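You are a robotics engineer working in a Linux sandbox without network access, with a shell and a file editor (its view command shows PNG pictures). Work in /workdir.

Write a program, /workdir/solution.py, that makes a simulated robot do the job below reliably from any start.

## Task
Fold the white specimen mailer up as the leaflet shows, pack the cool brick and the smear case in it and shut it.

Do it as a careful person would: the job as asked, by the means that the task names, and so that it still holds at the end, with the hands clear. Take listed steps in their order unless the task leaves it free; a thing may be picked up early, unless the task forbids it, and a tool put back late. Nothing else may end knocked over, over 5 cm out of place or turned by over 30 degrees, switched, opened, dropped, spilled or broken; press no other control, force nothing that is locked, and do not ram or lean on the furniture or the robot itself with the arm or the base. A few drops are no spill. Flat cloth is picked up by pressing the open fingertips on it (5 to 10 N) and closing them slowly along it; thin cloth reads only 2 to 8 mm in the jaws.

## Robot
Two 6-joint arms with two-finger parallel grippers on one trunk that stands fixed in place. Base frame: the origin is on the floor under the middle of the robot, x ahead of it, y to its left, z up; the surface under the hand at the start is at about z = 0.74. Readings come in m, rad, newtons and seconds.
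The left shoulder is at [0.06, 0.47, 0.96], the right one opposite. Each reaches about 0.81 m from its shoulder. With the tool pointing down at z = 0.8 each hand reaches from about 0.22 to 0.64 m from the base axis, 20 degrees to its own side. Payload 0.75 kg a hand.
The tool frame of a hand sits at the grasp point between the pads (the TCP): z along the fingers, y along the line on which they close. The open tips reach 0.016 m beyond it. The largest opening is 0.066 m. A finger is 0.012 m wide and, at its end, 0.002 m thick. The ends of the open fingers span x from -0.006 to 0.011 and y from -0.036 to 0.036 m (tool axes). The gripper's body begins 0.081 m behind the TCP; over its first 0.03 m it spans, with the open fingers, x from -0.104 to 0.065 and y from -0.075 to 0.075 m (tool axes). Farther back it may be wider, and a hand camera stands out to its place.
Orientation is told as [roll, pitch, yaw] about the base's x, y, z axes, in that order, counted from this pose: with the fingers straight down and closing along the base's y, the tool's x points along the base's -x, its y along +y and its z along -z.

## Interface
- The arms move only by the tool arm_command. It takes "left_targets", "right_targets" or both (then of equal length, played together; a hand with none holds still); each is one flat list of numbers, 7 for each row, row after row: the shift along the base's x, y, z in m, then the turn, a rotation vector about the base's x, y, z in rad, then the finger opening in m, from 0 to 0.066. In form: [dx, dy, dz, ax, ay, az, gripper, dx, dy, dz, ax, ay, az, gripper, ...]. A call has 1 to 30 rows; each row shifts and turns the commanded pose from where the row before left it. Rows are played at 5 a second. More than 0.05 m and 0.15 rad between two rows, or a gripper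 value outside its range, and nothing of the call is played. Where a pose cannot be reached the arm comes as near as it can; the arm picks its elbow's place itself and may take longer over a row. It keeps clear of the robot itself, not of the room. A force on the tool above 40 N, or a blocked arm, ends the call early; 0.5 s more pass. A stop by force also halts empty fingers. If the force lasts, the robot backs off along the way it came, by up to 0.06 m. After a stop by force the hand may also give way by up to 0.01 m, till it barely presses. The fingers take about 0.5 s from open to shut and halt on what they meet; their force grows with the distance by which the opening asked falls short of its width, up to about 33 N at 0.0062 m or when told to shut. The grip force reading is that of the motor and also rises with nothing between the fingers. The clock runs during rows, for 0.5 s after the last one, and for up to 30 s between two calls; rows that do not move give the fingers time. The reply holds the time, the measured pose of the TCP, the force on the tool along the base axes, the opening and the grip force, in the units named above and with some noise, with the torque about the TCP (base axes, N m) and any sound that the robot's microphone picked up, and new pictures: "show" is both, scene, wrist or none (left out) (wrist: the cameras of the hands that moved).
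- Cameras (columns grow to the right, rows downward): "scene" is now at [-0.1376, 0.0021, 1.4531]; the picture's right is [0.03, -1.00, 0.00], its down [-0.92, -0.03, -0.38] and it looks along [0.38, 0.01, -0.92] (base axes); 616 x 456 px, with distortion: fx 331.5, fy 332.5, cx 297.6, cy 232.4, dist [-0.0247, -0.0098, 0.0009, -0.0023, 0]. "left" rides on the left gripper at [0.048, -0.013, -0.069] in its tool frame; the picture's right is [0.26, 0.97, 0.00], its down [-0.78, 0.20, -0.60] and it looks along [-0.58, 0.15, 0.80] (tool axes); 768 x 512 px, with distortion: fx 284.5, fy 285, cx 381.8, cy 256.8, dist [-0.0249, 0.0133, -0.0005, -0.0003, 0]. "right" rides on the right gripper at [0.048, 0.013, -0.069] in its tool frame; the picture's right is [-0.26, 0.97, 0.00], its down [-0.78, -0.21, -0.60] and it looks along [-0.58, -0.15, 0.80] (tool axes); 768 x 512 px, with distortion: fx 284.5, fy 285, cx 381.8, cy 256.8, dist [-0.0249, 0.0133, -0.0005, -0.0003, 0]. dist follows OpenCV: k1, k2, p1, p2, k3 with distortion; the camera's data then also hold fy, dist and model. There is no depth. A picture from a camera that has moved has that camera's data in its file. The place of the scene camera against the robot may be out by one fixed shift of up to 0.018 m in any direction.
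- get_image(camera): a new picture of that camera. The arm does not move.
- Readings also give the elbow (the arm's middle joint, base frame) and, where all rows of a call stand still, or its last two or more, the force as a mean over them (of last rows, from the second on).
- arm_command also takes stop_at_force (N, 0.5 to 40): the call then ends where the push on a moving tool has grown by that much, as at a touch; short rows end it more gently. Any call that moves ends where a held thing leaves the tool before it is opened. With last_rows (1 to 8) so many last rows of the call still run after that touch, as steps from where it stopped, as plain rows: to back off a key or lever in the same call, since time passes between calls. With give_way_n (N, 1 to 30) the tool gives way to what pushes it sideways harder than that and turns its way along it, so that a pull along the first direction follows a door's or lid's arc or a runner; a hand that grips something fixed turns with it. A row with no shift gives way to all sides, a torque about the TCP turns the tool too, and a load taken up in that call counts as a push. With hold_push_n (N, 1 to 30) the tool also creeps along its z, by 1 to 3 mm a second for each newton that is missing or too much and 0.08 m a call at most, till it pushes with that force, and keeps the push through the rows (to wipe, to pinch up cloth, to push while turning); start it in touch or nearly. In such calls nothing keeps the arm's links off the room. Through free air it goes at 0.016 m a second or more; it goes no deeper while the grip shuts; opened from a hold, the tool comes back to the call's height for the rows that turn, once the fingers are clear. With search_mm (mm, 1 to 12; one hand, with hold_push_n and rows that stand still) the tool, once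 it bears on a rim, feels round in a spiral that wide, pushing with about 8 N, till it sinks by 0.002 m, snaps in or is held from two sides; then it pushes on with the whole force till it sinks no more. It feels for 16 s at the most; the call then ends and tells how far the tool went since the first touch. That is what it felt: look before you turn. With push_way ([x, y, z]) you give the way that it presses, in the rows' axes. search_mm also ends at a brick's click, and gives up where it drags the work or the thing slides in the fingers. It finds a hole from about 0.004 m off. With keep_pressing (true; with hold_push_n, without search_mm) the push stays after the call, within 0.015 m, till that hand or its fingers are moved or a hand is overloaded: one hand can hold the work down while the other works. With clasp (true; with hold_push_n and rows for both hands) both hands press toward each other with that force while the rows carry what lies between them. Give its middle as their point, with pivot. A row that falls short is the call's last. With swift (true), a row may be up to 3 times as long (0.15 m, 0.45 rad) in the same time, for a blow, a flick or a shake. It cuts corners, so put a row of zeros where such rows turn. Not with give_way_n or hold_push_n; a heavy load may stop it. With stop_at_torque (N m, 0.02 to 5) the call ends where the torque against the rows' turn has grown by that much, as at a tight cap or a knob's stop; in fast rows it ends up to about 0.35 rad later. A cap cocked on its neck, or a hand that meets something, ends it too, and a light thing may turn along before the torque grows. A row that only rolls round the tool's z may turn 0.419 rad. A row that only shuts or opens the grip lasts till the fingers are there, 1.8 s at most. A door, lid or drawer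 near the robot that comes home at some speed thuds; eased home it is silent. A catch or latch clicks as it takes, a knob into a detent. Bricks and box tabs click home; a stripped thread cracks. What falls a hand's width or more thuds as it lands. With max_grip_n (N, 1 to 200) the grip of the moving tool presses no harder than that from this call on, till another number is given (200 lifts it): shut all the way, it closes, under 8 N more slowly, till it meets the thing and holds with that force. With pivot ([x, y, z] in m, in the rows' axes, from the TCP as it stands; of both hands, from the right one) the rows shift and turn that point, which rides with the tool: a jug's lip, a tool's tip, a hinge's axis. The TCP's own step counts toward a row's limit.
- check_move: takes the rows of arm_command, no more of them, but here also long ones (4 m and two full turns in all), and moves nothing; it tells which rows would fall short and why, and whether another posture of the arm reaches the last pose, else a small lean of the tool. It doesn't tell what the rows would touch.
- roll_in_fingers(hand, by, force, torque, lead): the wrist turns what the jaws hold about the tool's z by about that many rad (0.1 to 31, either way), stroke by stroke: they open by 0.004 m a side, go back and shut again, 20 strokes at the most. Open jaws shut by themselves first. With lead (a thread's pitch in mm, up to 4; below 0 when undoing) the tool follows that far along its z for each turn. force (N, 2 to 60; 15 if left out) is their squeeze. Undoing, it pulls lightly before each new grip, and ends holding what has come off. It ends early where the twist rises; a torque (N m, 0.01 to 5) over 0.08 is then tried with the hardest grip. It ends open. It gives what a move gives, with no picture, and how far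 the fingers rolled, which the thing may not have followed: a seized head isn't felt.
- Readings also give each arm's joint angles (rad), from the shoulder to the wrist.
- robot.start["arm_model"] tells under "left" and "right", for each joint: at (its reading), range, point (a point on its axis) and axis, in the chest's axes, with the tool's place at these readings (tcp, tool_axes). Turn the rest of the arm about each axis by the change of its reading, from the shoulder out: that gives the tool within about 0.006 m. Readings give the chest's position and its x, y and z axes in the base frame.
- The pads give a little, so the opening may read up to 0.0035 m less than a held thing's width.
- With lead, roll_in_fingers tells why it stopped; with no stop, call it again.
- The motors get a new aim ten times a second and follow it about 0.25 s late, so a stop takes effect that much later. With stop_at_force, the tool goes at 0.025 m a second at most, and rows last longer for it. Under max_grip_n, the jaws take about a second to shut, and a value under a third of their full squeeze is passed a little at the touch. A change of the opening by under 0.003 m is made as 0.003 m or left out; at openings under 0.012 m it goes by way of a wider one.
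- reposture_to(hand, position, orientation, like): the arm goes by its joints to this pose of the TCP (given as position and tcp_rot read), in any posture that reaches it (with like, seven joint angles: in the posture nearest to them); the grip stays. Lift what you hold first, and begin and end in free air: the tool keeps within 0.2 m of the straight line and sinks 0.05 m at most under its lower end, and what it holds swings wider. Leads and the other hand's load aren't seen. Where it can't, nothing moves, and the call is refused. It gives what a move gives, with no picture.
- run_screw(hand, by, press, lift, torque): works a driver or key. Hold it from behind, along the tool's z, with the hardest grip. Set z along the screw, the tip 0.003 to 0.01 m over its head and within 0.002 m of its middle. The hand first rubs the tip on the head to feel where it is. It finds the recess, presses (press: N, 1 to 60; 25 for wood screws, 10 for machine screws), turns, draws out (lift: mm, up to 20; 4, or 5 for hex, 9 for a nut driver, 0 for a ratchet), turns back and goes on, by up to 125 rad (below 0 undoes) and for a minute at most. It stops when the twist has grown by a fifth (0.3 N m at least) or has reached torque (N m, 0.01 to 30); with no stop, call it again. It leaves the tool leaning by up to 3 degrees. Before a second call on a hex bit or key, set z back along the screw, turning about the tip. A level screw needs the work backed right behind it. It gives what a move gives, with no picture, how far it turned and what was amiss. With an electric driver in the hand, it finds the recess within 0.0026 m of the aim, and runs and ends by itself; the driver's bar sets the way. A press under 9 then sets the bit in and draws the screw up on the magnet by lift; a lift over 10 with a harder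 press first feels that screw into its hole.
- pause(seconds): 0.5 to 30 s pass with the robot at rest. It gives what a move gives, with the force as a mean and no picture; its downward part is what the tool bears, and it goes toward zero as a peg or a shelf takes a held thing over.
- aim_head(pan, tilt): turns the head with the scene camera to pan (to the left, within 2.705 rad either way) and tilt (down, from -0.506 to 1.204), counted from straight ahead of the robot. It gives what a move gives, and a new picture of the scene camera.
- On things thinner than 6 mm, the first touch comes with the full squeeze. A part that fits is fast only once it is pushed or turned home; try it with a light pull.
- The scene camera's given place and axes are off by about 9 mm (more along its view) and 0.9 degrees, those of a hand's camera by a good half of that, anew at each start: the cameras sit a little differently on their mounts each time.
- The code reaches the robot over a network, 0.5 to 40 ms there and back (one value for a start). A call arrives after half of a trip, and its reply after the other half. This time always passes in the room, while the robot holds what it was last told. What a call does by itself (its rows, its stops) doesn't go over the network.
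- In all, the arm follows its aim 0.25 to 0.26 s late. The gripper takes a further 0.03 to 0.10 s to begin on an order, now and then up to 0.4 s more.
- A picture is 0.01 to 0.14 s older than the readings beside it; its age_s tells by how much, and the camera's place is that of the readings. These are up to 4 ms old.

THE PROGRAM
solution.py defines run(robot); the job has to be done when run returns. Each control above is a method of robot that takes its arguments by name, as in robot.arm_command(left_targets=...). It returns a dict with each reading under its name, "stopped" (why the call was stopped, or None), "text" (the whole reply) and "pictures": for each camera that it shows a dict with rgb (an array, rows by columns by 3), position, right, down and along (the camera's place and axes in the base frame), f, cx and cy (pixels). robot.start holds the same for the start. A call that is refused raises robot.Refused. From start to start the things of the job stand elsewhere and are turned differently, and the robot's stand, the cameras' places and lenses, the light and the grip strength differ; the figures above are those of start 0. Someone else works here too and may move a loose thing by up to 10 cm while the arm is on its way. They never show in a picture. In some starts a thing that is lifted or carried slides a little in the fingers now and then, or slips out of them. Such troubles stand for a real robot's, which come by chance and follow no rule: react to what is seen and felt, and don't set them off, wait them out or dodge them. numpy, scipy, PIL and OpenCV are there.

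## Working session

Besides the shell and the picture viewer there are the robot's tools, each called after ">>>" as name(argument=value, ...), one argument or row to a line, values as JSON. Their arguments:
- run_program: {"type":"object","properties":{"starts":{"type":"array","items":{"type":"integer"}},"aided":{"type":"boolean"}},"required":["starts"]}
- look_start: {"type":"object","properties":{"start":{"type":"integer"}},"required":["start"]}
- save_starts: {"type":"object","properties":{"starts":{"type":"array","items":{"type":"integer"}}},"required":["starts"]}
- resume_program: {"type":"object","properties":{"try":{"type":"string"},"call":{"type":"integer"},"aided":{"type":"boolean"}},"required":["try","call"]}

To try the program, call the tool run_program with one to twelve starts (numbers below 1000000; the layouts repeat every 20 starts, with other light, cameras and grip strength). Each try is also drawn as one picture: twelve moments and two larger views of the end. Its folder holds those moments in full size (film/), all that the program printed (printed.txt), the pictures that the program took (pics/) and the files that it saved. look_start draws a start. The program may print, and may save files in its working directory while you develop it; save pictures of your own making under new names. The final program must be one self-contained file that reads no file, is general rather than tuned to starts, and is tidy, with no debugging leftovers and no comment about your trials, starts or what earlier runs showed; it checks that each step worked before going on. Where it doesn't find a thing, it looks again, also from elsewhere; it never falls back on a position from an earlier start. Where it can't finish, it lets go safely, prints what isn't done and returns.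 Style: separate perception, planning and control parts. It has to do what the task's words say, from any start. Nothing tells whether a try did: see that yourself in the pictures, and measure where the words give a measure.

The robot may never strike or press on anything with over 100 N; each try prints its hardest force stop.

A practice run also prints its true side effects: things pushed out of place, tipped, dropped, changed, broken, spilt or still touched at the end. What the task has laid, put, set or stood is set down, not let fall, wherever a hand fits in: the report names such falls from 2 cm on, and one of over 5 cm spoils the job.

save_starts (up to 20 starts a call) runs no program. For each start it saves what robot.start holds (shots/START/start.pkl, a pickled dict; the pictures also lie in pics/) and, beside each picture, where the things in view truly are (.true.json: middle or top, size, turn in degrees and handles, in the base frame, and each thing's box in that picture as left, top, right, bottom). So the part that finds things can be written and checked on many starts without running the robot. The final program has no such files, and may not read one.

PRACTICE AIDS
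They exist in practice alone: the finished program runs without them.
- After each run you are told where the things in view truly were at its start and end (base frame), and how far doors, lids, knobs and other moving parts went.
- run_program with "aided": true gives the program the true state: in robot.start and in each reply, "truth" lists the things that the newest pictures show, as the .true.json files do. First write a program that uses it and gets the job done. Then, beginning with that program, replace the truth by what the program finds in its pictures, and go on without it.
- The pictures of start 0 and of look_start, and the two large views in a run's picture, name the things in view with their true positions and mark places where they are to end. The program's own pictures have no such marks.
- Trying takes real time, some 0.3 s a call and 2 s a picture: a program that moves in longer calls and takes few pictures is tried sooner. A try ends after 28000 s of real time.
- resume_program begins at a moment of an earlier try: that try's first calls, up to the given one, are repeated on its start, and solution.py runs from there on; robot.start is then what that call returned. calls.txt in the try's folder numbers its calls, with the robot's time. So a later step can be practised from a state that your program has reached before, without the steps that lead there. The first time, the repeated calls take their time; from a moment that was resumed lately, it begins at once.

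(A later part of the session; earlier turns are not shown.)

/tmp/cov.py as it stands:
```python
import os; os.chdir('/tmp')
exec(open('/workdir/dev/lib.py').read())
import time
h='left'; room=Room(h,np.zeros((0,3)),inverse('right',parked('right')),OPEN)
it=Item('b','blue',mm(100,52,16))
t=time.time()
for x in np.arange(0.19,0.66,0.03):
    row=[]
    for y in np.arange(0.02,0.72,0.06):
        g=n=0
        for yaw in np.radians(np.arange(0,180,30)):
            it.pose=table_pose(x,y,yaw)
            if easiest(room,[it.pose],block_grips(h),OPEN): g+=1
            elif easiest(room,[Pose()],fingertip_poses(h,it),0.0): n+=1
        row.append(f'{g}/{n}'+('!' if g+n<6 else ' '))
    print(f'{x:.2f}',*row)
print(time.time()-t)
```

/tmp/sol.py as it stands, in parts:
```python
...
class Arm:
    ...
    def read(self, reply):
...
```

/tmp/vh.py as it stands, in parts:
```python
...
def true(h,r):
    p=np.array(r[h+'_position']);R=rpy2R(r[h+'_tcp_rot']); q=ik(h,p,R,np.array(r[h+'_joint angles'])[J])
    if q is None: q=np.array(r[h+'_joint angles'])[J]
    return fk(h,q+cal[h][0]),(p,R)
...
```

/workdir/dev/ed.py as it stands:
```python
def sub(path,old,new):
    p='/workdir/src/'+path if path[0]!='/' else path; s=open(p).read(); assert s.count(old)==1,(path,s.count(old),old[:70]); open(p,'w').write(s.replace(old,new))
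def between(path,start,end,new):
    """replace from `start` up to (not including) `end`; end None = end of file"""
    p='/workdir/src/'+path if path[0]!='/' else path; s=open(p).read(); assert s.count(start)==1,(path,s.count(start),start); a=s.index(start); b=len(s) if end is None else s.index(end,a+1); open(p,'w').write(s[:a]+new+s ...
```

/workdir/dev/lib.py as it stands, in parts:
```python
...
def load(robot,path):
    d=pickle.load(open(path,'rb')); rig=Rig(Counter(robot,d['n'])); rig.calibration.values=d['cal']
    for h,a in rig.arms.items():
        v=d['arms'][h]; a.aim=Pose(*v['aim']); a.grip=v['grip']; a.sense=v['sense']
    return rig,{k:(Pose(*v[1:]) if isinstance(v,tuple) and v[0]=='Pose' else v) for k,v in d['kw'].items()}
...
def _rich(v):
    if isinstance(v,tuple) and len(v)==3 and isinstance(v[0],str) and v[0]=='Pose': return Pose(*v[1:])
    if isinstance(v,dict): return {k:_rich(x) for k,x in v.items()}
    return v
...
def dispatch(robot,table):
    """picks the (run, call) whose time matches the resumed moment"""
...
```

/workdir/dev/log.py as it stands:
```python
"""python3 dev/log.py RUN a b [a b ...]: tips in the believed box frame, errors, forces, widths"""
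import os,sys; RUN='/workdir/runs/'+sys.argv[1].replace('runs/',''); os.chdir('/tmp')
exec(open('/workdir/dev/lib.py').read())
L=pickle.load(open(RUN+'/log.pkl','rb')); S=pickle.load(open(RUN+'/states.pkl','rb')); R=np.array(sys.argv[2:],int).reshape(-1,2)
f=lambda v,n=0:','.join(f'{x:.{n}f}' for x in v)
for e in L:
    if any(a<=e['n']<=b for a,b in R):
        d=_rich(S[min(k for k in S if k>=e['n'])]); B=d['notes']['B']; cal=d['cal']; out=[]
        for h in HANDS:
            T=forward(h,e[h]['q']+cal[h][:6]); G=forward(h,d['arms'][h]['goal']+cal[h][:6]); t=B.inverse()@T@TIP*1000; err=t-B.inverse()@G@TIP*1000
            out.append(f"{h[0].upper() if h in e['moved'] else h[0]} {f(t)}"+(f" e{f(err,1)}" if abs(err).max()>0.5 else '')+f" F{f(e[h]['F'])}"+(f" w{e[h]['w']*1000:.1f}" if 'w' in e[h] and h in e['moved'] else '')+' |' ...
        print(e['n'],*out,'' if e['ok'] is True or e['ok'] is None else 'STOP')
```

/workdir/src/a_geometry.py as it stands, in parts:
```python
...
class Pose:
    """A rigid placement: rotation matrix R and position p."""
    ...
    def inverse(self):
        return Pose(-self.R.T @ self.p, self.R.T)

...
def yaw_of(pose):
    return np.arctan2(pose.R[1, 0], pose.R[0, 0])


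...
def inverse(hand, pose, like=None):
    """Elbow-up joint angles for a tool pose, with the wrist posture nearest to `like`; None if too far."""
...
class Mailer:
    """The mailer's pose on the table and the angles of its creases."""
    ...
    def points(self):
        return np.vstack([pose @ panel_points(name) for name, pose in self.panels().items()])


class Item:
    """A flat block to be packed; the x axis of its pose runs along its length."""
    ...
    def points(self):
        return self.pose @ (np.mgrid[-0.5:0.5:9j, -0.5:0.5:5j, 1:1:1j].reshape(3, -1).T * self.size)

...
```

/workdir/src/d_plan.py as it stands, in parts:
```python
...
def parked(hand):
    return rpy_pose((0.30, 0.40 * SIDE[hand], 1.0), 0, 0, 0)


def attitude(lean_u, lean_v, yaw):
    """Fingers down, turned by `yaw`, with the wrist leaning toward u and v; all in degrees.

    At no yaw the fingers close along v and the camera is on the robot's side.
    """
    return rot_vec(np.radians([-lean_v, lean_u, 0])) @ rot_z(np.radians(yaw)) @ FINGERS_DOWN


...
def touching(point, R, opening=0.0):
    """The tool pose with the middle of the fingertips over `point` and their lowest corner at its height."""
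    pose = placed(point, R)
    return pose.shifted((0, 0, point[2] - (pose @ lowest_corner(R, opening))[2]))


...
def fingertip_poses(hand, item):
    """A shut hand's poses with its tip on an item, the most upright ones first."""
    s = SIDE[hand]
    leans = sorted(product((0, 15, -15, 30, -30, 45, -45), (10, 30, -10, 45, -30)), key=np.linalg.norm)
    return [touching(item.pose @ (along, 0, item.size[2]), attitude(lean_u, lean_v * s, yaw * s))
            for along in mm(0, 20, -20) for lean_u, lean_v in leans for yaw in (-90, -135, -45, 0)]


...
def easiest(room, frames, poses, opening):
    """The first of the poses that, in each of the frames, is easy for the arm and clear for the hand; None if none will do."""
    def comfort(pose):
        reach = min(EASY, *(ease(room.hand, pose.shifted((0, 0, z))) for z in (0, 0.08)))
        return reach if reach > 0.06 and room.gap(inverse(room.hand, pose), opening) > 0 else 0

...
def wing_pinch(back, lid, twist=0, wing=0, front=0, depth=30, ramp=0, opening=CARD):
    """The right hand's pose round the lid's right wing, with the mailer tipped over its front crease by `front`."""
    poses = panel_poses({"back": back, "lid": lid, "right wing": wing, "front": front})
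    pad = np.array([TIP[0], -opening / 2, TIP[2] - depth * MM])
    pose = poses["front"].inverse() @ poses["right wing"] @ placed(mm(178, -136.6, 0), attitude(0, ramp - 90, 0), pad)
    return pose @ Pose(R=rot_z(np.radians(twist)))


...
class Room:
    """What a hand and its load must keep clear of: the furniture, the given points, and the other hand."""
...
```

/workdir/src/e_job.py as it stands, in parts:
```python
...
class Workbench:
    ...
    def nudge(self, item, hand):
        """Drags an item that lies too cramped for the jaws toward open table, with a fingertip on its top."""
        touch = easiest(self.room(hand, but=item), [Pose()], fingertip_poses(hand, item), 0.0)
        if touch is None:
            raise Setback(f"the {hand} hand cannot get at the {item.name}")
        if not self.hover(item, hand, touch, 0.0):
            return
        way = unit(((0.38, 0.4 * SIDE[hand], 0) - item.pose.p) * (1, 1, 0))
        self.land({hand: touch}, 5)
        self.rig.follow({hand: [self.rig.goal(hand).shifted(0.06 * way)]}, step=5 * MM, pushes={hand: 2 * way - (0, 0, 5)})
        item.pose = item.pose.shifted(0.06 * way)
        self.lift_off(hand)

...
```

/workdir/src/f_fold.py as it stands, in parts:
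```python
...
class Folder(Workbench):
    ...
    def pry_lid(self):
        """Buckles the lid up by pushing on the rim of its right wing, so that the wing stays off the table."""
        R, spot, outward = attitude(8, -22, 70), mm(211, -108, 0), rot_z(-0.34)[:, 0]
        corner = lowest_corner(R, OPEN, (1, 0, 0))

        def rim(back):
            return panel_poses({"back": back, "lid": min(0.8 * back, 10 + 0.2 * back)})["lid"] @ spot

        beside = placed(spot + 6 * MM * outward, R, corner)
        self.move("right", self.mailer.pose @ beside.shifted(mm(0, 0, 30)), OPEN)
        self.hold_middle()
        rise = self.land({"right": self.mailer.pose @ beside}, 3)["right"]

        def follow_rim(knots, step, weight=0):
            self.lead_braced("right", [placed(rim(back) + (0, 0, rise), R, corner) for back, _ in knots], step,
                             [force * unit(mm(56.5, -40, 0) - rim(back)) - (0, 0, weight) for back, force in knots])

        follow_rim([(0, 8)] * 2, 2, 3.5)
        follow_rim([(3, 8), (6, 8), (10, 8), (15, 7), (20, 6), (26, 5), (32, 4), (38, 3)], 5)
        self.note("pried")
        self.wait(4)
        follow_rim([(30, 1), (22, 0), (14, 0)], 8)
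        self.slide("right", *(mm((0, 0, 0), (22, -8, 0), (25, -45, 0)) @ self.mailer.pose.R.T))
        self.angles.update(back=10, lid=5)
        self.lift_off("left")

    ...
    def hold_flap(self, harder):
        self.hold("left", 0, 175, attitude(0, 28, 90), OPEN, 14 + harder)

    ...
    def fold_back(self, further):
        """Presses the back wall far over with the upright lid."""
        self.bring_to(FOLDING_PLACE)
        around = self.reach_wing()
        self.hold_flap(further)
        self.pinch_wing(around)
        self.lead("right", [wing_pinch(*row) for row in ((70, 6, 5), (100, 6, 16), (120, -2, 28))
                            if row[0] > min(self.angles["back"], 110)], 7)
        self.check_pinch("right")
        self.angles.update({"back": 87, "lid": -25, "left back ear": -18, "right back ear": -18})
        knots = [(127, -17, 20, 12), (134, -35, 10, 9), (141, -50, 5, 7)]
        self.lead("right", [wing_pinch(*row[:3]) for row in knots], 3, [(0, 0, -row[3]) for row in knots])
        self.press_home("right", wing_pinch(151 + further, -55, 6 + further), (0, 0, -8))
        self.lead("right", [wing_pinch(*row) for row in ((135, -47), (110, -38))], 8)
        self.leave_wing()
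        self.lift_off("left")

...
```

>>> resume_program(
  try="082_start8",
  call=63,
  aided=true,
)

```text
start 8: the program ran to its end; ended at 109 s after 1 calls; force stops 0; side effects: none; picture: runs/084_start8/film.png
truly, at the start (base frame, m): white specimen mailer middle [0.27, -0.028, 0.741], turned -74.0 degrees; cool brick middle [0.23, 0.35, 0.748], turned -82.0 degrees; white specimen mailer inside top [0.274, -0.026, 0.743], turned -74.0 degrees; smear case middle [0.459, -0.21, 0.748], turned -139.0 degrees; white specimen mailer left lid wing middle [0.403, 0.124, 0.741], turned to 0.0 degrees (shut 90.0, open 0.0); white specimen mailer right outer wall middle [0.305, -0.15, 0.741], turned to -0.0 degrees (shut 90.0, open 0.0); white specimen mailer right back ear middle [0.384, -0.119, 0.741], turned to 0.0 degrees (shut 90.0, open 0.0); white specimen mailer left back ear middle [0.317, 0.111, 0.741], turned to 0.0 degrees (shut 90.0, open 0.0); white specimen mailer right wall top middle [0.314, -0.181, 0.741], turned to 0.0 degrees (shut 90.0, open 0.0); white specimen mailer right inner wall middle [0.323, -0.212, 0.741], turned to 0.0 degrees (shut 90.0, open 0.0); white specimen mailer back wall middle [0.352, -0.004, 0.741], turned to -0.0 degrees (shut 90.0, open 0.0); white specimen mailer right front ear middle [0.222, -0.166, 0.741], turned to -0.0 degrees (shut 90.0, open 0.0); white specimen mailer right lid wing middle [0.463, -0.085, 0.741], turned to 0.0 degrees (shut 90.0, open 0.0); white specimen mailer left wall top middle [0.225, 0.126, 0.741], turned to 0.0 degrees (shut 90.0, open 0.0); white specimen mailer lid middle [0.433, 0.019, 0.741], turned to -0.0 degrees (shut 90.0, open 0.0); white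 specimen mailer left inner wall middle [0.217, 0.157, 0.741], turned to 0.0 degrees (shut 90.0, open 0.0)
truly, at the end (base frame, m): white specimen mailer middle [0.27, -0.028, 0.741], turned -74.0 degrees; cool brick middle [0.211, 0.256, 0.748], turned -81.0 degrees; white specimen mailer inside top [0.274, -0.026, 0.743], turned -74.0 degrees; smear case middle [0.459, -0.21, 0.748], turned -139.0 degrees; white specimen mailer right inner wall middle [0.323, -0.212, 0.741], turned to 0.0 degrees (shut 90.0, open 0.0); white specimen mailer right wall top middle [0.314, -0.181, 0.741], turned to 0.0 degrees (shut 90.0, open 0.0); white specimen mailer right front ear middle [0.222, -0.166, 0.741], turned to -0.0 degrees (shut 90.0, open 0.0); white specimen mailer right outer wall middle [0.305, -0.15, 0.741], turned to -0.0 degrees (shut 90.0, open 0.0); white specimen mailer left inner wall middle [0.217, 0.157, 0.741], turned to 0.0 degrees (shut 90.0, open 0.0); white specimen mailer left wall top middle [0.225, 0.126, 0.741], turned to 0.0 degrees (shut 90.0, open 0.0); white specimen mailer left back ear middle [0.317, 0.111, 0.741], turned to 0.0 degrees (shut 90.0, open 0.0); white specimen mailer left lid wing middle [0.403, 0.124, 0.741], turned to 0.0 degrees (shut 90.0, open 0.0); white specimen mailer right back ear middle [0.384, -0.119, 0.741], turned to 0.0 degrees (shut 90.0, open 0.0); white specimen mailer left outer wall middle [0.234, 0.095, 0.741], turned to -0.0 degrees (shut 90.0, open 0.0); white specimen mailer right lid wing middle [0.463, -0.085, 0.741], turned to 0.0 degrees (shut 90.0, open 0.0); white specimen mailer front wall middle [0.188, -0.051, 0.741], turned to 0.0 degrees (shut 90.0, open 0.0)
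truly, parts that move: white specimen mailer left lid wing turns from 90 (shut) to 0 (open) degrees: 0 at the start, 0 to 0 on the way, 0 at the end; white specimen mailer right outer wall turns from 90 (shut) to 0 (open) degrees: -0 at the start, -0 to -0 on the way, -0 at the end; white specimen mailer right back ear turns from 90 (shut) to 0 (open) degrees: 0 at the start, 0 to 0 on the way, 0 at the end; white specimen mailer left back ear turns from 90 (shut) to 0 (open) degrees: 0 at the start, 0 to 0 on the way, 0 at the end; white specimen mailer right wall top turns from 90 (shut) to 0 (open) degrees: 0 at the start, 0 to 0 on the way, 0 at the end; white specimen mailer right inner wall turns from 90 (shut) to 0 (open) degrees: 0 at the start, 0 to 0 on the way, 0 at the end; white specimen mailer back wall turns from 90 (shut) to 0 (open) degrees: -0 at the start, -0 to -0 on the way, -0 at the end; white specimen mailer right front ear turns from 90 (shut) to 0 (open) degrees: -0 at the start, -0 to -0 on the way, -0 at the end
resumed ('082_start8', 63)

@63 set cool brick aside:Setback while trying to set the cool brick aside: the left hand cannot get at the cool brick

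@63 set cool brick aside AGAIN:Setback while trying to set the cool brick aside: the left hand cannot get at the cool brick

@63 set cool brick aside AGAIN:Setback while trying to set the cool brick aside: the left hand cannot get at the cool brick

@63 set cool brick aside AGAIN:Setback while trying to set the cool brick aside: the left hand cannot get at the cool brick

@63 set cool brick aside AGAIN:Setback while trying to set the cool brick aside: the left hand cannot get at the cool brick

@63 set cool brick aside AGAIN:Setback while trying to set the cool brick aside: the left hand cannot get at the cool brick

@63 set cool brick aside AGAIN:Setback while trying to set the cool brick aside: the left hand cannot get at the cool brick

@63 set cool brick aside AGAIN:Setback while trying to set the cool brick aside: the left hand cannot get at the cool brick

UNFINISHED set the cool brick aside
```

```bash
cd /workdir && cat > /tmp/e3.py <<'EOF'
exec(open('/workdir/dev/ed.py').read())
sub('d_plan.py','''    return [touching(item.pose @ (along, 0, item.size[2]), attitude(lean_u, lean_v * s, yaw * s))
            for along in mm(0, 20, -20) for lean_u, lean_v in leans for yaw in (-90, -135, -45, 0)]''','''    spots = [(0, 0, 1), (0.2, 0, 1), (-0.2, 0, 1), (0, 0.33, 1), (0, -0.33, 1), (0.38, 0, 1), (-0.38, 0, 1)]
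    return [touching(item.pose @ (spot * item.size), attitude(lean_u, lean_v * s, yaw * s))
            for spot in spots for lean_u, lean_v in leans for yaw in (-90, -135, -45, 0)]''')
EOF
python3 /tmp/e3.py; cat > /tmp/t.py <<'EOF'
import os; os.chdir('/tmp')
exec(open('/workdir/dev/lib.py').read())
S=pickle.load(open('/workdir/runs/082_start8/states.pkl','rb'))
for k in (52,63):
    d=_rich(S[k]); p=d['notes']['cool brick']; print(p.p*1000,np.degrees(yaw_of(p)))
h='left'; room=Room(h,Mailer(d['notes']['B']).points(),inverse('right',parked('right')),OPEN)
it=Item('b','blue',mm(100,52,16)); it.pose=p
import time; t=time.time()
r=easiest(room,[Pose()],fingertip_poses(h,it),0.0); print(r and (r@TIP*1000,r.R),time.time()-t)
EOF
python3 /tmp/t.py; ls runs/082_start8/pics | tail -3
```

```text
[222.5 352.  740. ] -81.0
[200.39 259.99 740.  ] -87.0
(array([217.53, 260.89, 757.33]), array([[-0.02,  0.97, -0.26],
       [ 0.98, -0.02, -0.17],
       [-0.17, -0.26, -0.95]])) 0.34880852699279785
063_scene.png
077_left.json
077_left.png
```

>>> resume_program(
  try="082_start8",
  call=63,
)

```text
start 8: the program ran to its end; ended at 187 s after 43 calls; force stops 0; side effects: none; picture: runs/085_start8/film.png
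truly, at the start (base frame, m): white specimen mailer middle [0.27, -0.028, 0.741], turned -74.0 degrees; cool brick middle [0.23, 0.35, 0.748], turned -82.0 degrees; white specimen mailer inside top [0.274, -0.026, 0.743], turned -74.0 degrees; smear case middle [0.459, -0.21, 0.748], turned -139.0 degrees; white specimen mailer left lid wing middle [0.403, 0.124, 0.741], turned to 0.0 degrees (shut 90.0, open 0.0); white specimen mailer right outer wall middle [0.305, -0.15, 0.741], turned to -0.0 degrees (shut 90.0, open 0.0); white specimen mailer right back ear middle [0.384, -0.119, 0.741], turned to 0.0 degrees (shut 90.0, open 0.0); white specimen mailer left back ear middle [0.317, 0.111, 0.741], turned to 0.0 degrees (shut 90.0, open 0.0); white specimen mailer right wall top middle [0.314, -0.181, 0.741], turned to 0.0 degrees (shut 90.0, open 0.0); white specimen mailer right inner wall middle [0.323, -0.212, 0.741], turned to 0.0 degrees (shut 90.0, open 0.0); white specimen mailer back wall middle [0.352, -0.004, 0.741], turned to -0.0 degrees (shut 90.0, open 0.0); white specimen mailer right front ear middle [0.222, -0.166, 0.741], turned to -0.0 degrees (shut 90.0, open 0.0); white specimen mailer right lid wing middle [0.463, -0.085, 0.741], turned to 0.0 degrees (shut 90.0, open 0.0); white specimen mailer left wall top middle [0.225, 0.126, 0.741], turned to 0.0 degrees (shut 90.0, open 0.0); white specimen mailer lid middle [0.433, 0.019, 0.741], turned to -0.0 degrees (shut 90.0, open 0.0); white specimen mailer left inner wall middle [0.217, 0.157, 0.741], turned to 0.0 degrees (shut 90.0, open 0.0)
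truly, at the end (base frame, m): white specimen mailer middle [0.27, -0.028, 0.741], turned -74.0 degrees; cool brick middle [0.368, 0.437, 0.748], turned -89.0 degrees; white specimen mailer inside top [0.274, -0.026, 0.743], turned -74.0 degrees; smear case middle [0.36, -0.448, 0.748], turned -93.0 degrees; white specimen mailer right inner wall middle [0.323, -0.212, 0.741], turned to 0.0 degrees (shut 90.0, open 0.0); white specimen mailer right wall top middle [0.314, -0.181, 0.741], turned to 0.0 degrees (shut 90.0, open 0.0); white specimen mailer right front ear middle [0.222, -0.166, 0.741], turned to -0.0 degrees (shut 90.0, open 0.0); white specimen mailer right outer wall middle [0.305, -0.15, 0.741], turned to -0.0 degrees (shut 90.0, open 0.0); white specimen mailer left inner wall middle [0.217, 0.157, 0.741], turned to 0.0 degrees (shut 90.0, open 0.0); white specimen mailer left wall top middle [0.225, 0.126, 0.741], turned to 0.0 degrees (shut 90.0, open 0.0); white specimen mailer left back ear middle [0.317, 0.111, 0.741], turned to 0.0 degrees (shut 90.0, open 0.0); white specimen mailer left lid wing middle [0.403, 0.124, 0.741], turned to 0.0 degrees (shut 90.0, open 0.0); white specimen mailer right back ear middle [0.384, -0.119, 0.741], turned to 0.0 degrees (shut 90.0, open 0.0); white specimen mailer left outer wall middle [0.234, 0.095, 0.741], turned to -0.0 degrees (shut 90.0, open 0.0); white specimen mailer right lid wing middle [0.463, -0.085, 0.741], turned to 0.0 degrees (shut 90.0, open 0.0); white specimen mailer front wall middle [0.188, -0.051, 0.741], turned to 0.0 degrees (shut 90.0, open 0.0)
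truly, parts that move: white specimen mailer left lid wing turns from 90 (shut) to 0 (open) degrees: 0 at the start, 0 to 0 on the way, 0 at the end; white specimen mailer right outer wall turns from 90 (shut) to 0 (open) degrees: -0 at the start, -0 to -0 on the way, -0 at the end; white specimen mailer right back ear turns from 90 (shut) to 0 (open) degrees: 0 at the start, 0 to 0 on the way, 0 at the end; white specimen mailer left back ear turns from 90 (shut) to 0 (open) degrees: 0 at the start, 0 to 0 on the way, 0 at the end; white specimen mailer right wall top turns from 90 (shut) to 0 (open) degrees: 0 at the start, 0 to 0 on the way, 0 at the end; white specimen mailer right inner wall turns from 90 (shut) to 0 (open) degrees: 0 at the start, 0 to 0 on the way, 0 at the end; white specimen mailer back wall turns from 90 (shut) to 0 (open) degrees: -0 at the start, -0 to -0 on the way, -0 at the end; white specimen mailer right front ear turns from 90 (shut) to 0 (open) degrees: -0 at the start, -0 to -0 on the way, -0 at the end
resumed ('082_start8', 63)

@63 set cool brick aside: #66 4mm 4°; z -0.9, #72 2mm 1°; z -0.8, #79 13mm 6°; #81 2mm 2°; z -2.1, #92 2mm 2°;
@92 set smear case aside: #94 6mm 7°; z 0.4, #104 6mm 1°;
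DONE
```

```bash
cd /workdir && python3 - <<'EOF'
exec(open('/workdir/dev/ed.py').read())
sub('e_job.py','''        if touch is None:
            raise''','''        if touch is None:
            item.pose = None
            raise''')
EOF
for r in $(ls -d runs/07[0-9]* runs/08*); do [ -f $r/printed.txt ] && grep -q "crease back wall:" $r/printed.txt && echo $r $(grep "crease back wall" $r/printed.txt | grep -o "back=[-0-9]*"); done; python3 dev/log.py 082_start4 66 80 85 99 104 118
```

```text
runs/071_start16 back=36
runs/071_start3 back=37
runs/082_start0 back=4 back=18 back=37
runs/082_start10 back=0 back=4 back=16 back=36
runs/082_start15
runs/082_start4 back=-0 back=3 back=17 back=37
runs/082_start7 back=5 back=18 back=36
66 L -7,9,31 F-2,2,2 w0.0 | r 188,-94,42 F-3,-1,1 | 
68 L -7,9,12 F-2,1,1 w0.0 | r 188,-94,42 F-3,-2,1 | 
69 L -9,10,5 e-1.3,-0.1,-0.4 F2,-5,16 w0.0 | r 188,-94,42 F-4,-2,2 | 
70 l -9,10,5 e-1.3,0.0,-0.5 F2,-4,16 | R 189,-97,16 F1,-0,0 w66.0 | 
71 l -9,10,5 e-1.2,0.0,-0.5 F3,-5,15 | R 191,-95,10 e2.5,0.3,0.3 F-6,-5,9 w65.5 | 
72 L -9,10,5 e-1.4,0.1,-0.5 F-1,-2,19 w0.0 | R 181,-94,11 e-1.8,-0.6,0.4 F12,-4,-0 w66.0 | 
73 L -11,11,5 e-2.7,1.4,-0.4 F0,-0,20 w0.0 | R 121,-90,120 e-8.4,4.0,-6.8 F5,4,-2 w66.0 | 
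74 L -11,11,5 e-2.6,1.5,-0.4 F1,0,20 w0.0 | R 120,-92,123 e-9.8,1.8,-3.4 F4,4,-2 w66.0 | 
76 L -11,11,5 e-2.6,1.4,-0.4 F1,-0,19 w0.0 | R 173,-94,65 e0.8,-0.1,-0.5 F-4,-2,1 w66.0 | 
77 l -11,11,5 e-2.6,1.4,-0.4 F1,0,20 | R 197,-139,64 F5,3,-1 w66.0 | 
78 L -14,14,28 F3,-3,-2 w0.0 | r 197,-139,64 F4,2,-3 | 
79 L -65,140,174 F3,-3,-2 w66.0 | r 197,-139,64 F6,2,-3 | 
80 l -65,141,174 F2,-1,-2 | R -65,-141,174 F1,2,-0 w66.0 | 
85 L -7,9,32 F-2,3,1 w0.0 | r 189,-94,41 F-2,-2,1 | 
87 L -10,11,9 F0,1,1 w0.0 | r 189,-94,41 F-2,-2,1 | 
88 L -8,10,5 F4,-7,12 w0.0 | r 189,-94,41 F-2,-2,1 | 
89 l -8,10,5 F4,-6,13 | R 188,-96,16 F2,0,2 w66.0 | 
90 l -8,10,5 F3,-7,12 | R 190,-95,11 e1.9,0.9,0.5 F-0,-1,4 w65.8 | 
91 L -9,12,5 e-0.9,2.0,-0.2 F-2,-1,18 w0.0 | R 181,-94,11 e-1.7,-0.7,0.6 F11,-3,-1 w66.0 | 
92 L -9,12,5 e-1.0,2.1,-0.4 F-1,1,18 w0.0 | R 122,-92,121 e-7.8,1.5,-5.5 F4,3,-2 w66.0 | 
93 L -9,12,5 e-1.0,2.1,-0.4 F-0,-0,19 w0.0 | R 119,-92,124 e-10.0,1.5,-2.6 F4,3,-2 w66.0 | 
95 L -9,12,5 e-1.1,2.1,-0.4 F-1,3,18 w0.0 | R 172,-93,67 e-0.6,0.3,0.9 F-4,-2,1 w66.0 | 
96 l -9,12,5 e-1.0,2.1,-0.4 F-1,3,19 | R 198,-138,65 F5,2,-2 w66.0 | 
97 L -11,13,27 F1,-0,-3 w0.0 | r 198,-139,65 F5,2,-2 | 
98 L -64,140,176 F2,-3,-1 w66.0 | r 198,-139,65 F5,3,-2 | 
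99 l -64,140,176 F3,-3,-1 | R -66,-140,174 F1,4,-0 w66.0 | 
104 L -5,9,32 F-2,2,2 w0.0 | r 188,-95,41 F-4,-2,2 | 
106 L -10,11,10 F2,-1,1 w0.0 | r 188,-95,41 F-4,-3,1 | 
107 L -9,9,5 e-1.3,-0.8,-0.3 F1,-3,18 w0.0 | r 188,-95,41 F-4,-3,1 | 
108 l -9,9,5 e-1.3,-0.7,-0.3 F1,-3,20 | R 187,-98,15 F-1,-1,2 w66.0 | 
109 l -9,9,5 e-1.2,-0.7,-0.3 F2,-2,18 | R 190,-94,10 e2.2,1.2,0.4 F0,-0,4 w66.0 | 
110 L -10,10,5 e-2.1,0.1,-0.5 F-2,-1,20 w0.0 | R 179,-92,11 e-3.6,1.2,0.5 F10,-3,0 w66.0 | 
111 L -10,10,5 e-2.4,0.1,-0.4 F2,-0,17 w0.0 | R 122,-91,119 e-7.2,2.2,-7.1 F6,3,-2 w66.0 | 
112 L -10,10,5 e-2.4,0.1,-0.4 F1,1,19 w0.0 | R 122,-92,123 e-7.1,2.0,-3.8 F5,2,-4 w66.0 | 
114 L -10,10,5 e-2.4,0.3,-0.5 F1,-1,17 w0.0 | R 171,-91,66 e-1.5,2.5,0.3 F-3,-1,1 w66.0 | 
115 l -10,10,5 e-2.4,0.3,-0.5 F-0,0,17 | R 197,-137,68 F5,2,-2 w66.0 | 
116 L -10,10,30 F3,-4,-4 w0.0 | r 197,-137,68 F4,2,-2 | 
117 L -66,140,175 F2,-2,-1 w65.5 | r 197,-137,68 F4,3,-2 | 
118 l -66,140,175 F3,-2,-2 | R -65,-140,172 F2,4,-1 w66.0 | 
```

```bash
cd /workdir && for r in runs/082_start{0,7,10}; do grep -E "fold back|fold front|upright|ears" $r/printed.txt | cut -c1-170; echo; done
```

```text
@170 fold back wall up: z -0.6, #195 397 4 -4° front=34 back=81 lid=-27;
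@195 fold back wall up AGAIN: z -0.6 -0.3, #207 406 1 -1°; z -0.8, #234 401 -1 -2° front=34 back=88 lid=-30 c0.83;
@234 fold front wall up: z -0.4, #253 405 -1 -1° front=87 back=88 lid=-31 LFE=-12 LBE=-32 RFE=-12 RBE=-32;
@253 fold left ears in: z 0.0, #275 406 0 -1° front=81 back=80 lid=-31 LFE=88 LBE=90;
@275 fold right ears in: z -0.4, #297 405 0 -1° front=78 back=82 lid=-31 RFE=90 RBE=91;
@297 stand walls upright: z -0.3, #317 405 0 -1° front=88 back=89 lid=-29;

@192 fold back wall up: z 0.3, #217 395 2 -5° front=34 back=79 lid=-26;
@217 fold back wall up AGAIN: z 0.4 -0.5, #229 404 1 -0°; z 0.6, #256 396 -1 -3° front=34 back=84 lid=-26;
@256 fold front wall up: z 0.6, #275 400 -3 -3° front=85 back=85 lid=-28 LFE=-8 LBE=-21 RFE=-9 RBE=-20;
@275 fold left ears in: z -0.0, #298 400 -2 -3° front=79 back=78 lid=-29 LFE=86(true 91) LBE=90;
@298 fold right ears in: z 0.6, #320 401 -4 -3° front=79 back=75 lid=-29 RFE=88 RBE=88;
@320 stand walls upright: z 0.5, #340 401 -4 -3° front=86 back=86 lid=-27;

@213 fold back wall up: z 1.4, #241 391 2 -5° front=34 back=82 lid=-28;
@241 fold back wall up AGAIN: z 0.7 -0.4, #253 406 1 -2° c0.84; z 1.5, #279 399 3 -3° front=33 back=83 lid=-27;
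@279 fold front wall up: z 1.5, #299 471 2 19° front=37 back=80 lid=-28 LFE=-0 LBE=-22 RFE=-1 RBE=-21; #304 472 2 19° front=37 back=81 lid=-30 LFE=-0 LBE=-22 RFE=-2 RBE=-
@304 fold front wall up AGAIN: z 1.4 0.3, #317 414 0 5°; z 1.0 0.1, #329 408 0 1°; z 1.4, #349 483 7 22° front=37 back=78 lid=-30 LFE=-0 LBE=-22 RFE=-1 RBE=-22; #354 484 
@354 fold front wall up AGAIN: z 1.2 0.4, #367 416 -1 5°; z 0.7 -0.1, #379 408 1 1°; z 1.6, #399 478 7 21° front=37 back=77 lid=-31 LFE=-0 LBE=-22 RFE=-0 RBE=-22; #404 47
@404 fold front wall up AGAIN: z 1.3 0.3, #417 416 0 5°; z 0.9 -0.1, #429 408 3 1°; z 1.4, #449 482 10 23° front=37 back=76 lid=-31 LFE=-0 LBE=-22 RFE=-0 RBE=-22; #454 48
@454 fold front wall up AGAIN: z 1.3 0.3, #467 415 1 6°; z 1.0 0.0, #479 408 -1 1°; z 1.5, #499 487 7 25° front=37 back=75 lid=-31 LFE=-0 LBE=-21 RFE=-0 RBE=-21; #504 488
```

```bash
cd /workdir && python3 - <<'EOF'
exec(open('/workdir/dev/ed.py').read())
sub('f_fold.py','OPEN, 14 + harder)','OPEN, 17 + harder / 2)')
sub('f_fold.py','wing_pinch(151 + further, -55, 6 + further)','wing_pinch(153 + 0.7 * further, -55, 8 + 0.7 * further)')
sub('f_fold.py','(32, 4), (38, 3)], 5)','(32, 4), (38, 3)], 11)')
EOF
cat > solution.py <<'EOF'
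exec(open('/workdir/dev/lib.py').read())
def run(robot):
    dispatch(robot,{})
EOF
cat > /tmp/lay.py <<'EOF'
import json,glob,numpy as np
for n in range(20):
    T={}
    for f in glob.glob(f'/workdir/shots/{n}/pics/*.true.json'):
        d=json.load(open(f)); d=d if isinstance(d,list) else d.get('things',d)
        for t in d: T[t['name']]=t
    g=lambda k,o=0:(round(T[k]['centre'][0],3),round(T[k]['centre'][1],3),round(float(np.radians(T[k]['yaw']+o)),2)) if k in T else (0.4,0.45 if 'brick' in k else -0.45,0)
    print((g('white specimen mailer',90),g('cool brick'),g('smear case')))
EOF
python3 /tmp/lay.py > dev/layouts.txt; cat dev/layouts.txt | head -20
cat > dev/alllay.sh <<'EOF'
#!/bin/bash
cd /workdir; seq 0 19 | OMP_NUM_THREADS=1 xargs -P2 -I{} sh -c 'LAYOUT="$(sed -n $(({}+1))p dev/layouts.txt)" python3 dev/dry.py > /tmp/lay{}.txt 2>&1'
for i in $(seq 0 19); do grep -E "hand|platform -([89]|[0-9][0-9])|leaflet -|table|margin|pitch|reach |Error|line|UNF|Setback" /tmp/lay$i.txt | sort | uniq | cut -c1-200 | sed "s/^/$i /"; done; grep -l DONE /tmp/lay*.txt | wc -l
EOF
chmod +x dev/alllay.sh; time dev/alllay.sh
```

```text
((0.3, -0.053, -0.38), (0.323, 0.256, 0.05), (0.27, -0.364, 2.16))
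((0.3, 0.05, -0.56), (0.315, 0.365, -0.17), (0.269, -0.205, 1.15))
((0.336, -0.038, -0.44), (0.499, 0.292, -0.35), (0.372, -0.388, -1.13))
((0.325, -0.107, -0.05), (0.267, 0.186, -1.76), (0.313, -0.568, 2.44))
((0.327, 0.024, -0.26), (0.434, 0.419, -1.47), (0.369, -0.388, 1.76))
((0.326, -0.029, 0.28), (0.347, 0.246, -2.2), (0.437, -0.31, 2.15))
((0.35, 0.063, -0.28), (0.366, 0.44, -0.31), (0.342, -0.222, 0.33))
((0.318, -0.129, 0.03), (0.271, 0.16, 2.13), (0.465, -0.397, 2.39))
((0.27, -0.028, 0.28), (0.23, 0.35, -1.43), (0.459, -0.21, -2.43))
((0.309, 0.097, 0.07), (0.395, 0.396, 1.54), (0.449, -0.25, -2.41))
((0.331, -0.074, 0.38), (0.456, 0.178, -0.07), (0.233, -0.435, -1.27))
((0.356, -0.022, -0.52), (0.508, 0.377, -0.16), (0.465, -0.331, -1.1))
((0.336, 0.004, 0.03), (0.305, 0.377, -2.01), (0.434, -0.285, 2.06))
((0.358, 0.034, 0.42), (0.367, 0.351, 1.83), (0.52, -0.235, 0.91))
((0.302, 0.115, -0.24), (0.362, 0.418, -0.16), (0.296, -0.359, -1.03))
((0.341, -0.029, -0.44), (0.514, 0.294, -3.02), (0.393, -0.319, 2.37))
((0.357, -0.165, -0.16), (0.434, 0.214, -0.02), (0.419, -0.454, 0.45))
((0.294, -0.061, 0.37), (0.379, 0.278, -0.68), (0.309, -0.39, -0.61))
((0.352, 0.012, -0.09), (0.354, 0.312, -1.61), (0.352, -0.381, -1.1))
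((0.337, 0.029, 0.28), (0.399, 0.341, -1.06), (0.315, -0.298, -0.14))
1   ! reach_over:278 hover:285 right margin 0.08 [ 0.95  0.41  1.79 -0.06  1.22  2.97]
1   ! set_aside:409 pick:266 right margin 0.08 [ 0.94  0.47  1.93 -0.07  1.02  2.97] platform 5
1   ! set_aside:409 pick:267 right margin 0.08 [ 0.94  0.53  1.93 -0.07  0.96  2.98] platform 1
1   ! set_aside:417 slide:122 right margin 0.08 [ 0.94  0.5   1.93 -0.07  0.98  2.98]
20
real	1m53.883s
user	3m44.324s
sys	0m1.792s
```

```bash
cd /workdir && sed -i 's/return reach if reach > 0.06 and/return reach if reach > 0.13 and/' src/d_plan.py && python3 /tmp/cov.py && LAYOUT="$(sed -n 2p dev/layouts.txt)" python3 dev/dry.py 2>&1 | grep -E "hand|platform|leaflet|table|margin|pitch|reach |dry|Error|line|UNF|DONE"; cp -r src snaps/s075
```

```text
0.19 0/6  0/6  0/6  0/6  0/6  0/6  0/6  0/6  0/6  0/6  0/6  0/6 
0.22 1/5  1/5  1/5  1/5  1/5  1/5  1/5  0/6  0/6  1/5  1/5  1/5 
0.25 3/3  3/3  3/3  3/3  2/4  2/4  2/4  1/5  1/5  2/4  2/4  2/4 
0.28 6/0  6/0  6/0  6/0  6/0  6/0  6/0  6/0  6/0  6/0  6/0  6/0 
0.31 6/0  6/0  6/0  6/0  6/0  6/0  6/0  6/0  6/0  6/0  6/0  6/0 
0.34 6/0  6/0  6/0  6/0  6/0  6/0  6/0  6/0  6/0  6/0  6/0  6/0 
0.37 6/0  6/0  6/0  6/0  6/0  6/0  6/0  6/0  6/0  6/0  6/0  6/0 
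0.40 6/0  6/0  6/0  6/0  6/0  6/0  6/0  6/0  6/0  6/0  6/0  6/0 
0.43 6/0  6/0  6/0  6/0  6/0  6/0  6/0  6/0  6/0  6/0  6/0  6/0 
0.46 4/2  6/0  6/0  6/0  6/0  6/0  6/0  6/0  6/0  6/0  6/0  6/0 
0.49 4/2  6/0  6/0  6/0  6/0  6/0  6/0  6/0  6/0  6/0  6/0  6/0 
0.52 2/4  4/2  6/0  6/0  6/0  6/0  6/0  6/0  6/0  6/0  6/0  6/0 
0.55 0/6  3/3  5/1  6/0  6/0  6/0  6/0  6/0  6/0  6/0  6/0  6/0 
0.58 0/6  1/5  2/4  3/3  3/3  3/3  3/3  3/3  3/3  3/3  3/3  3/3 
0.61 0/6  0/6  0/6  0/6  0/6  0/6  0/6  0/6  0/6  0/6  0/6  0/6 
0.64 0/2! 0/3! 0/3! 0/3! 0/3! 0/3! 0/3! 0/3! 0/3! 0/3! 0/3! 0/3!
31.79969835281372
  ! nudge:298 land:174 right platform 2
  ! reach_over:277 nudge:299 right platform 2
  ! hold:193 land:172 left platform 5
  ! hold:193 land:174 left platform 4
  ! crease_front:160 lift_off:217 left platform 4
  ! <lambda>:82 shut_lid:530 left platform -2
DONE
dry ok 390 calls 12.0 s
```

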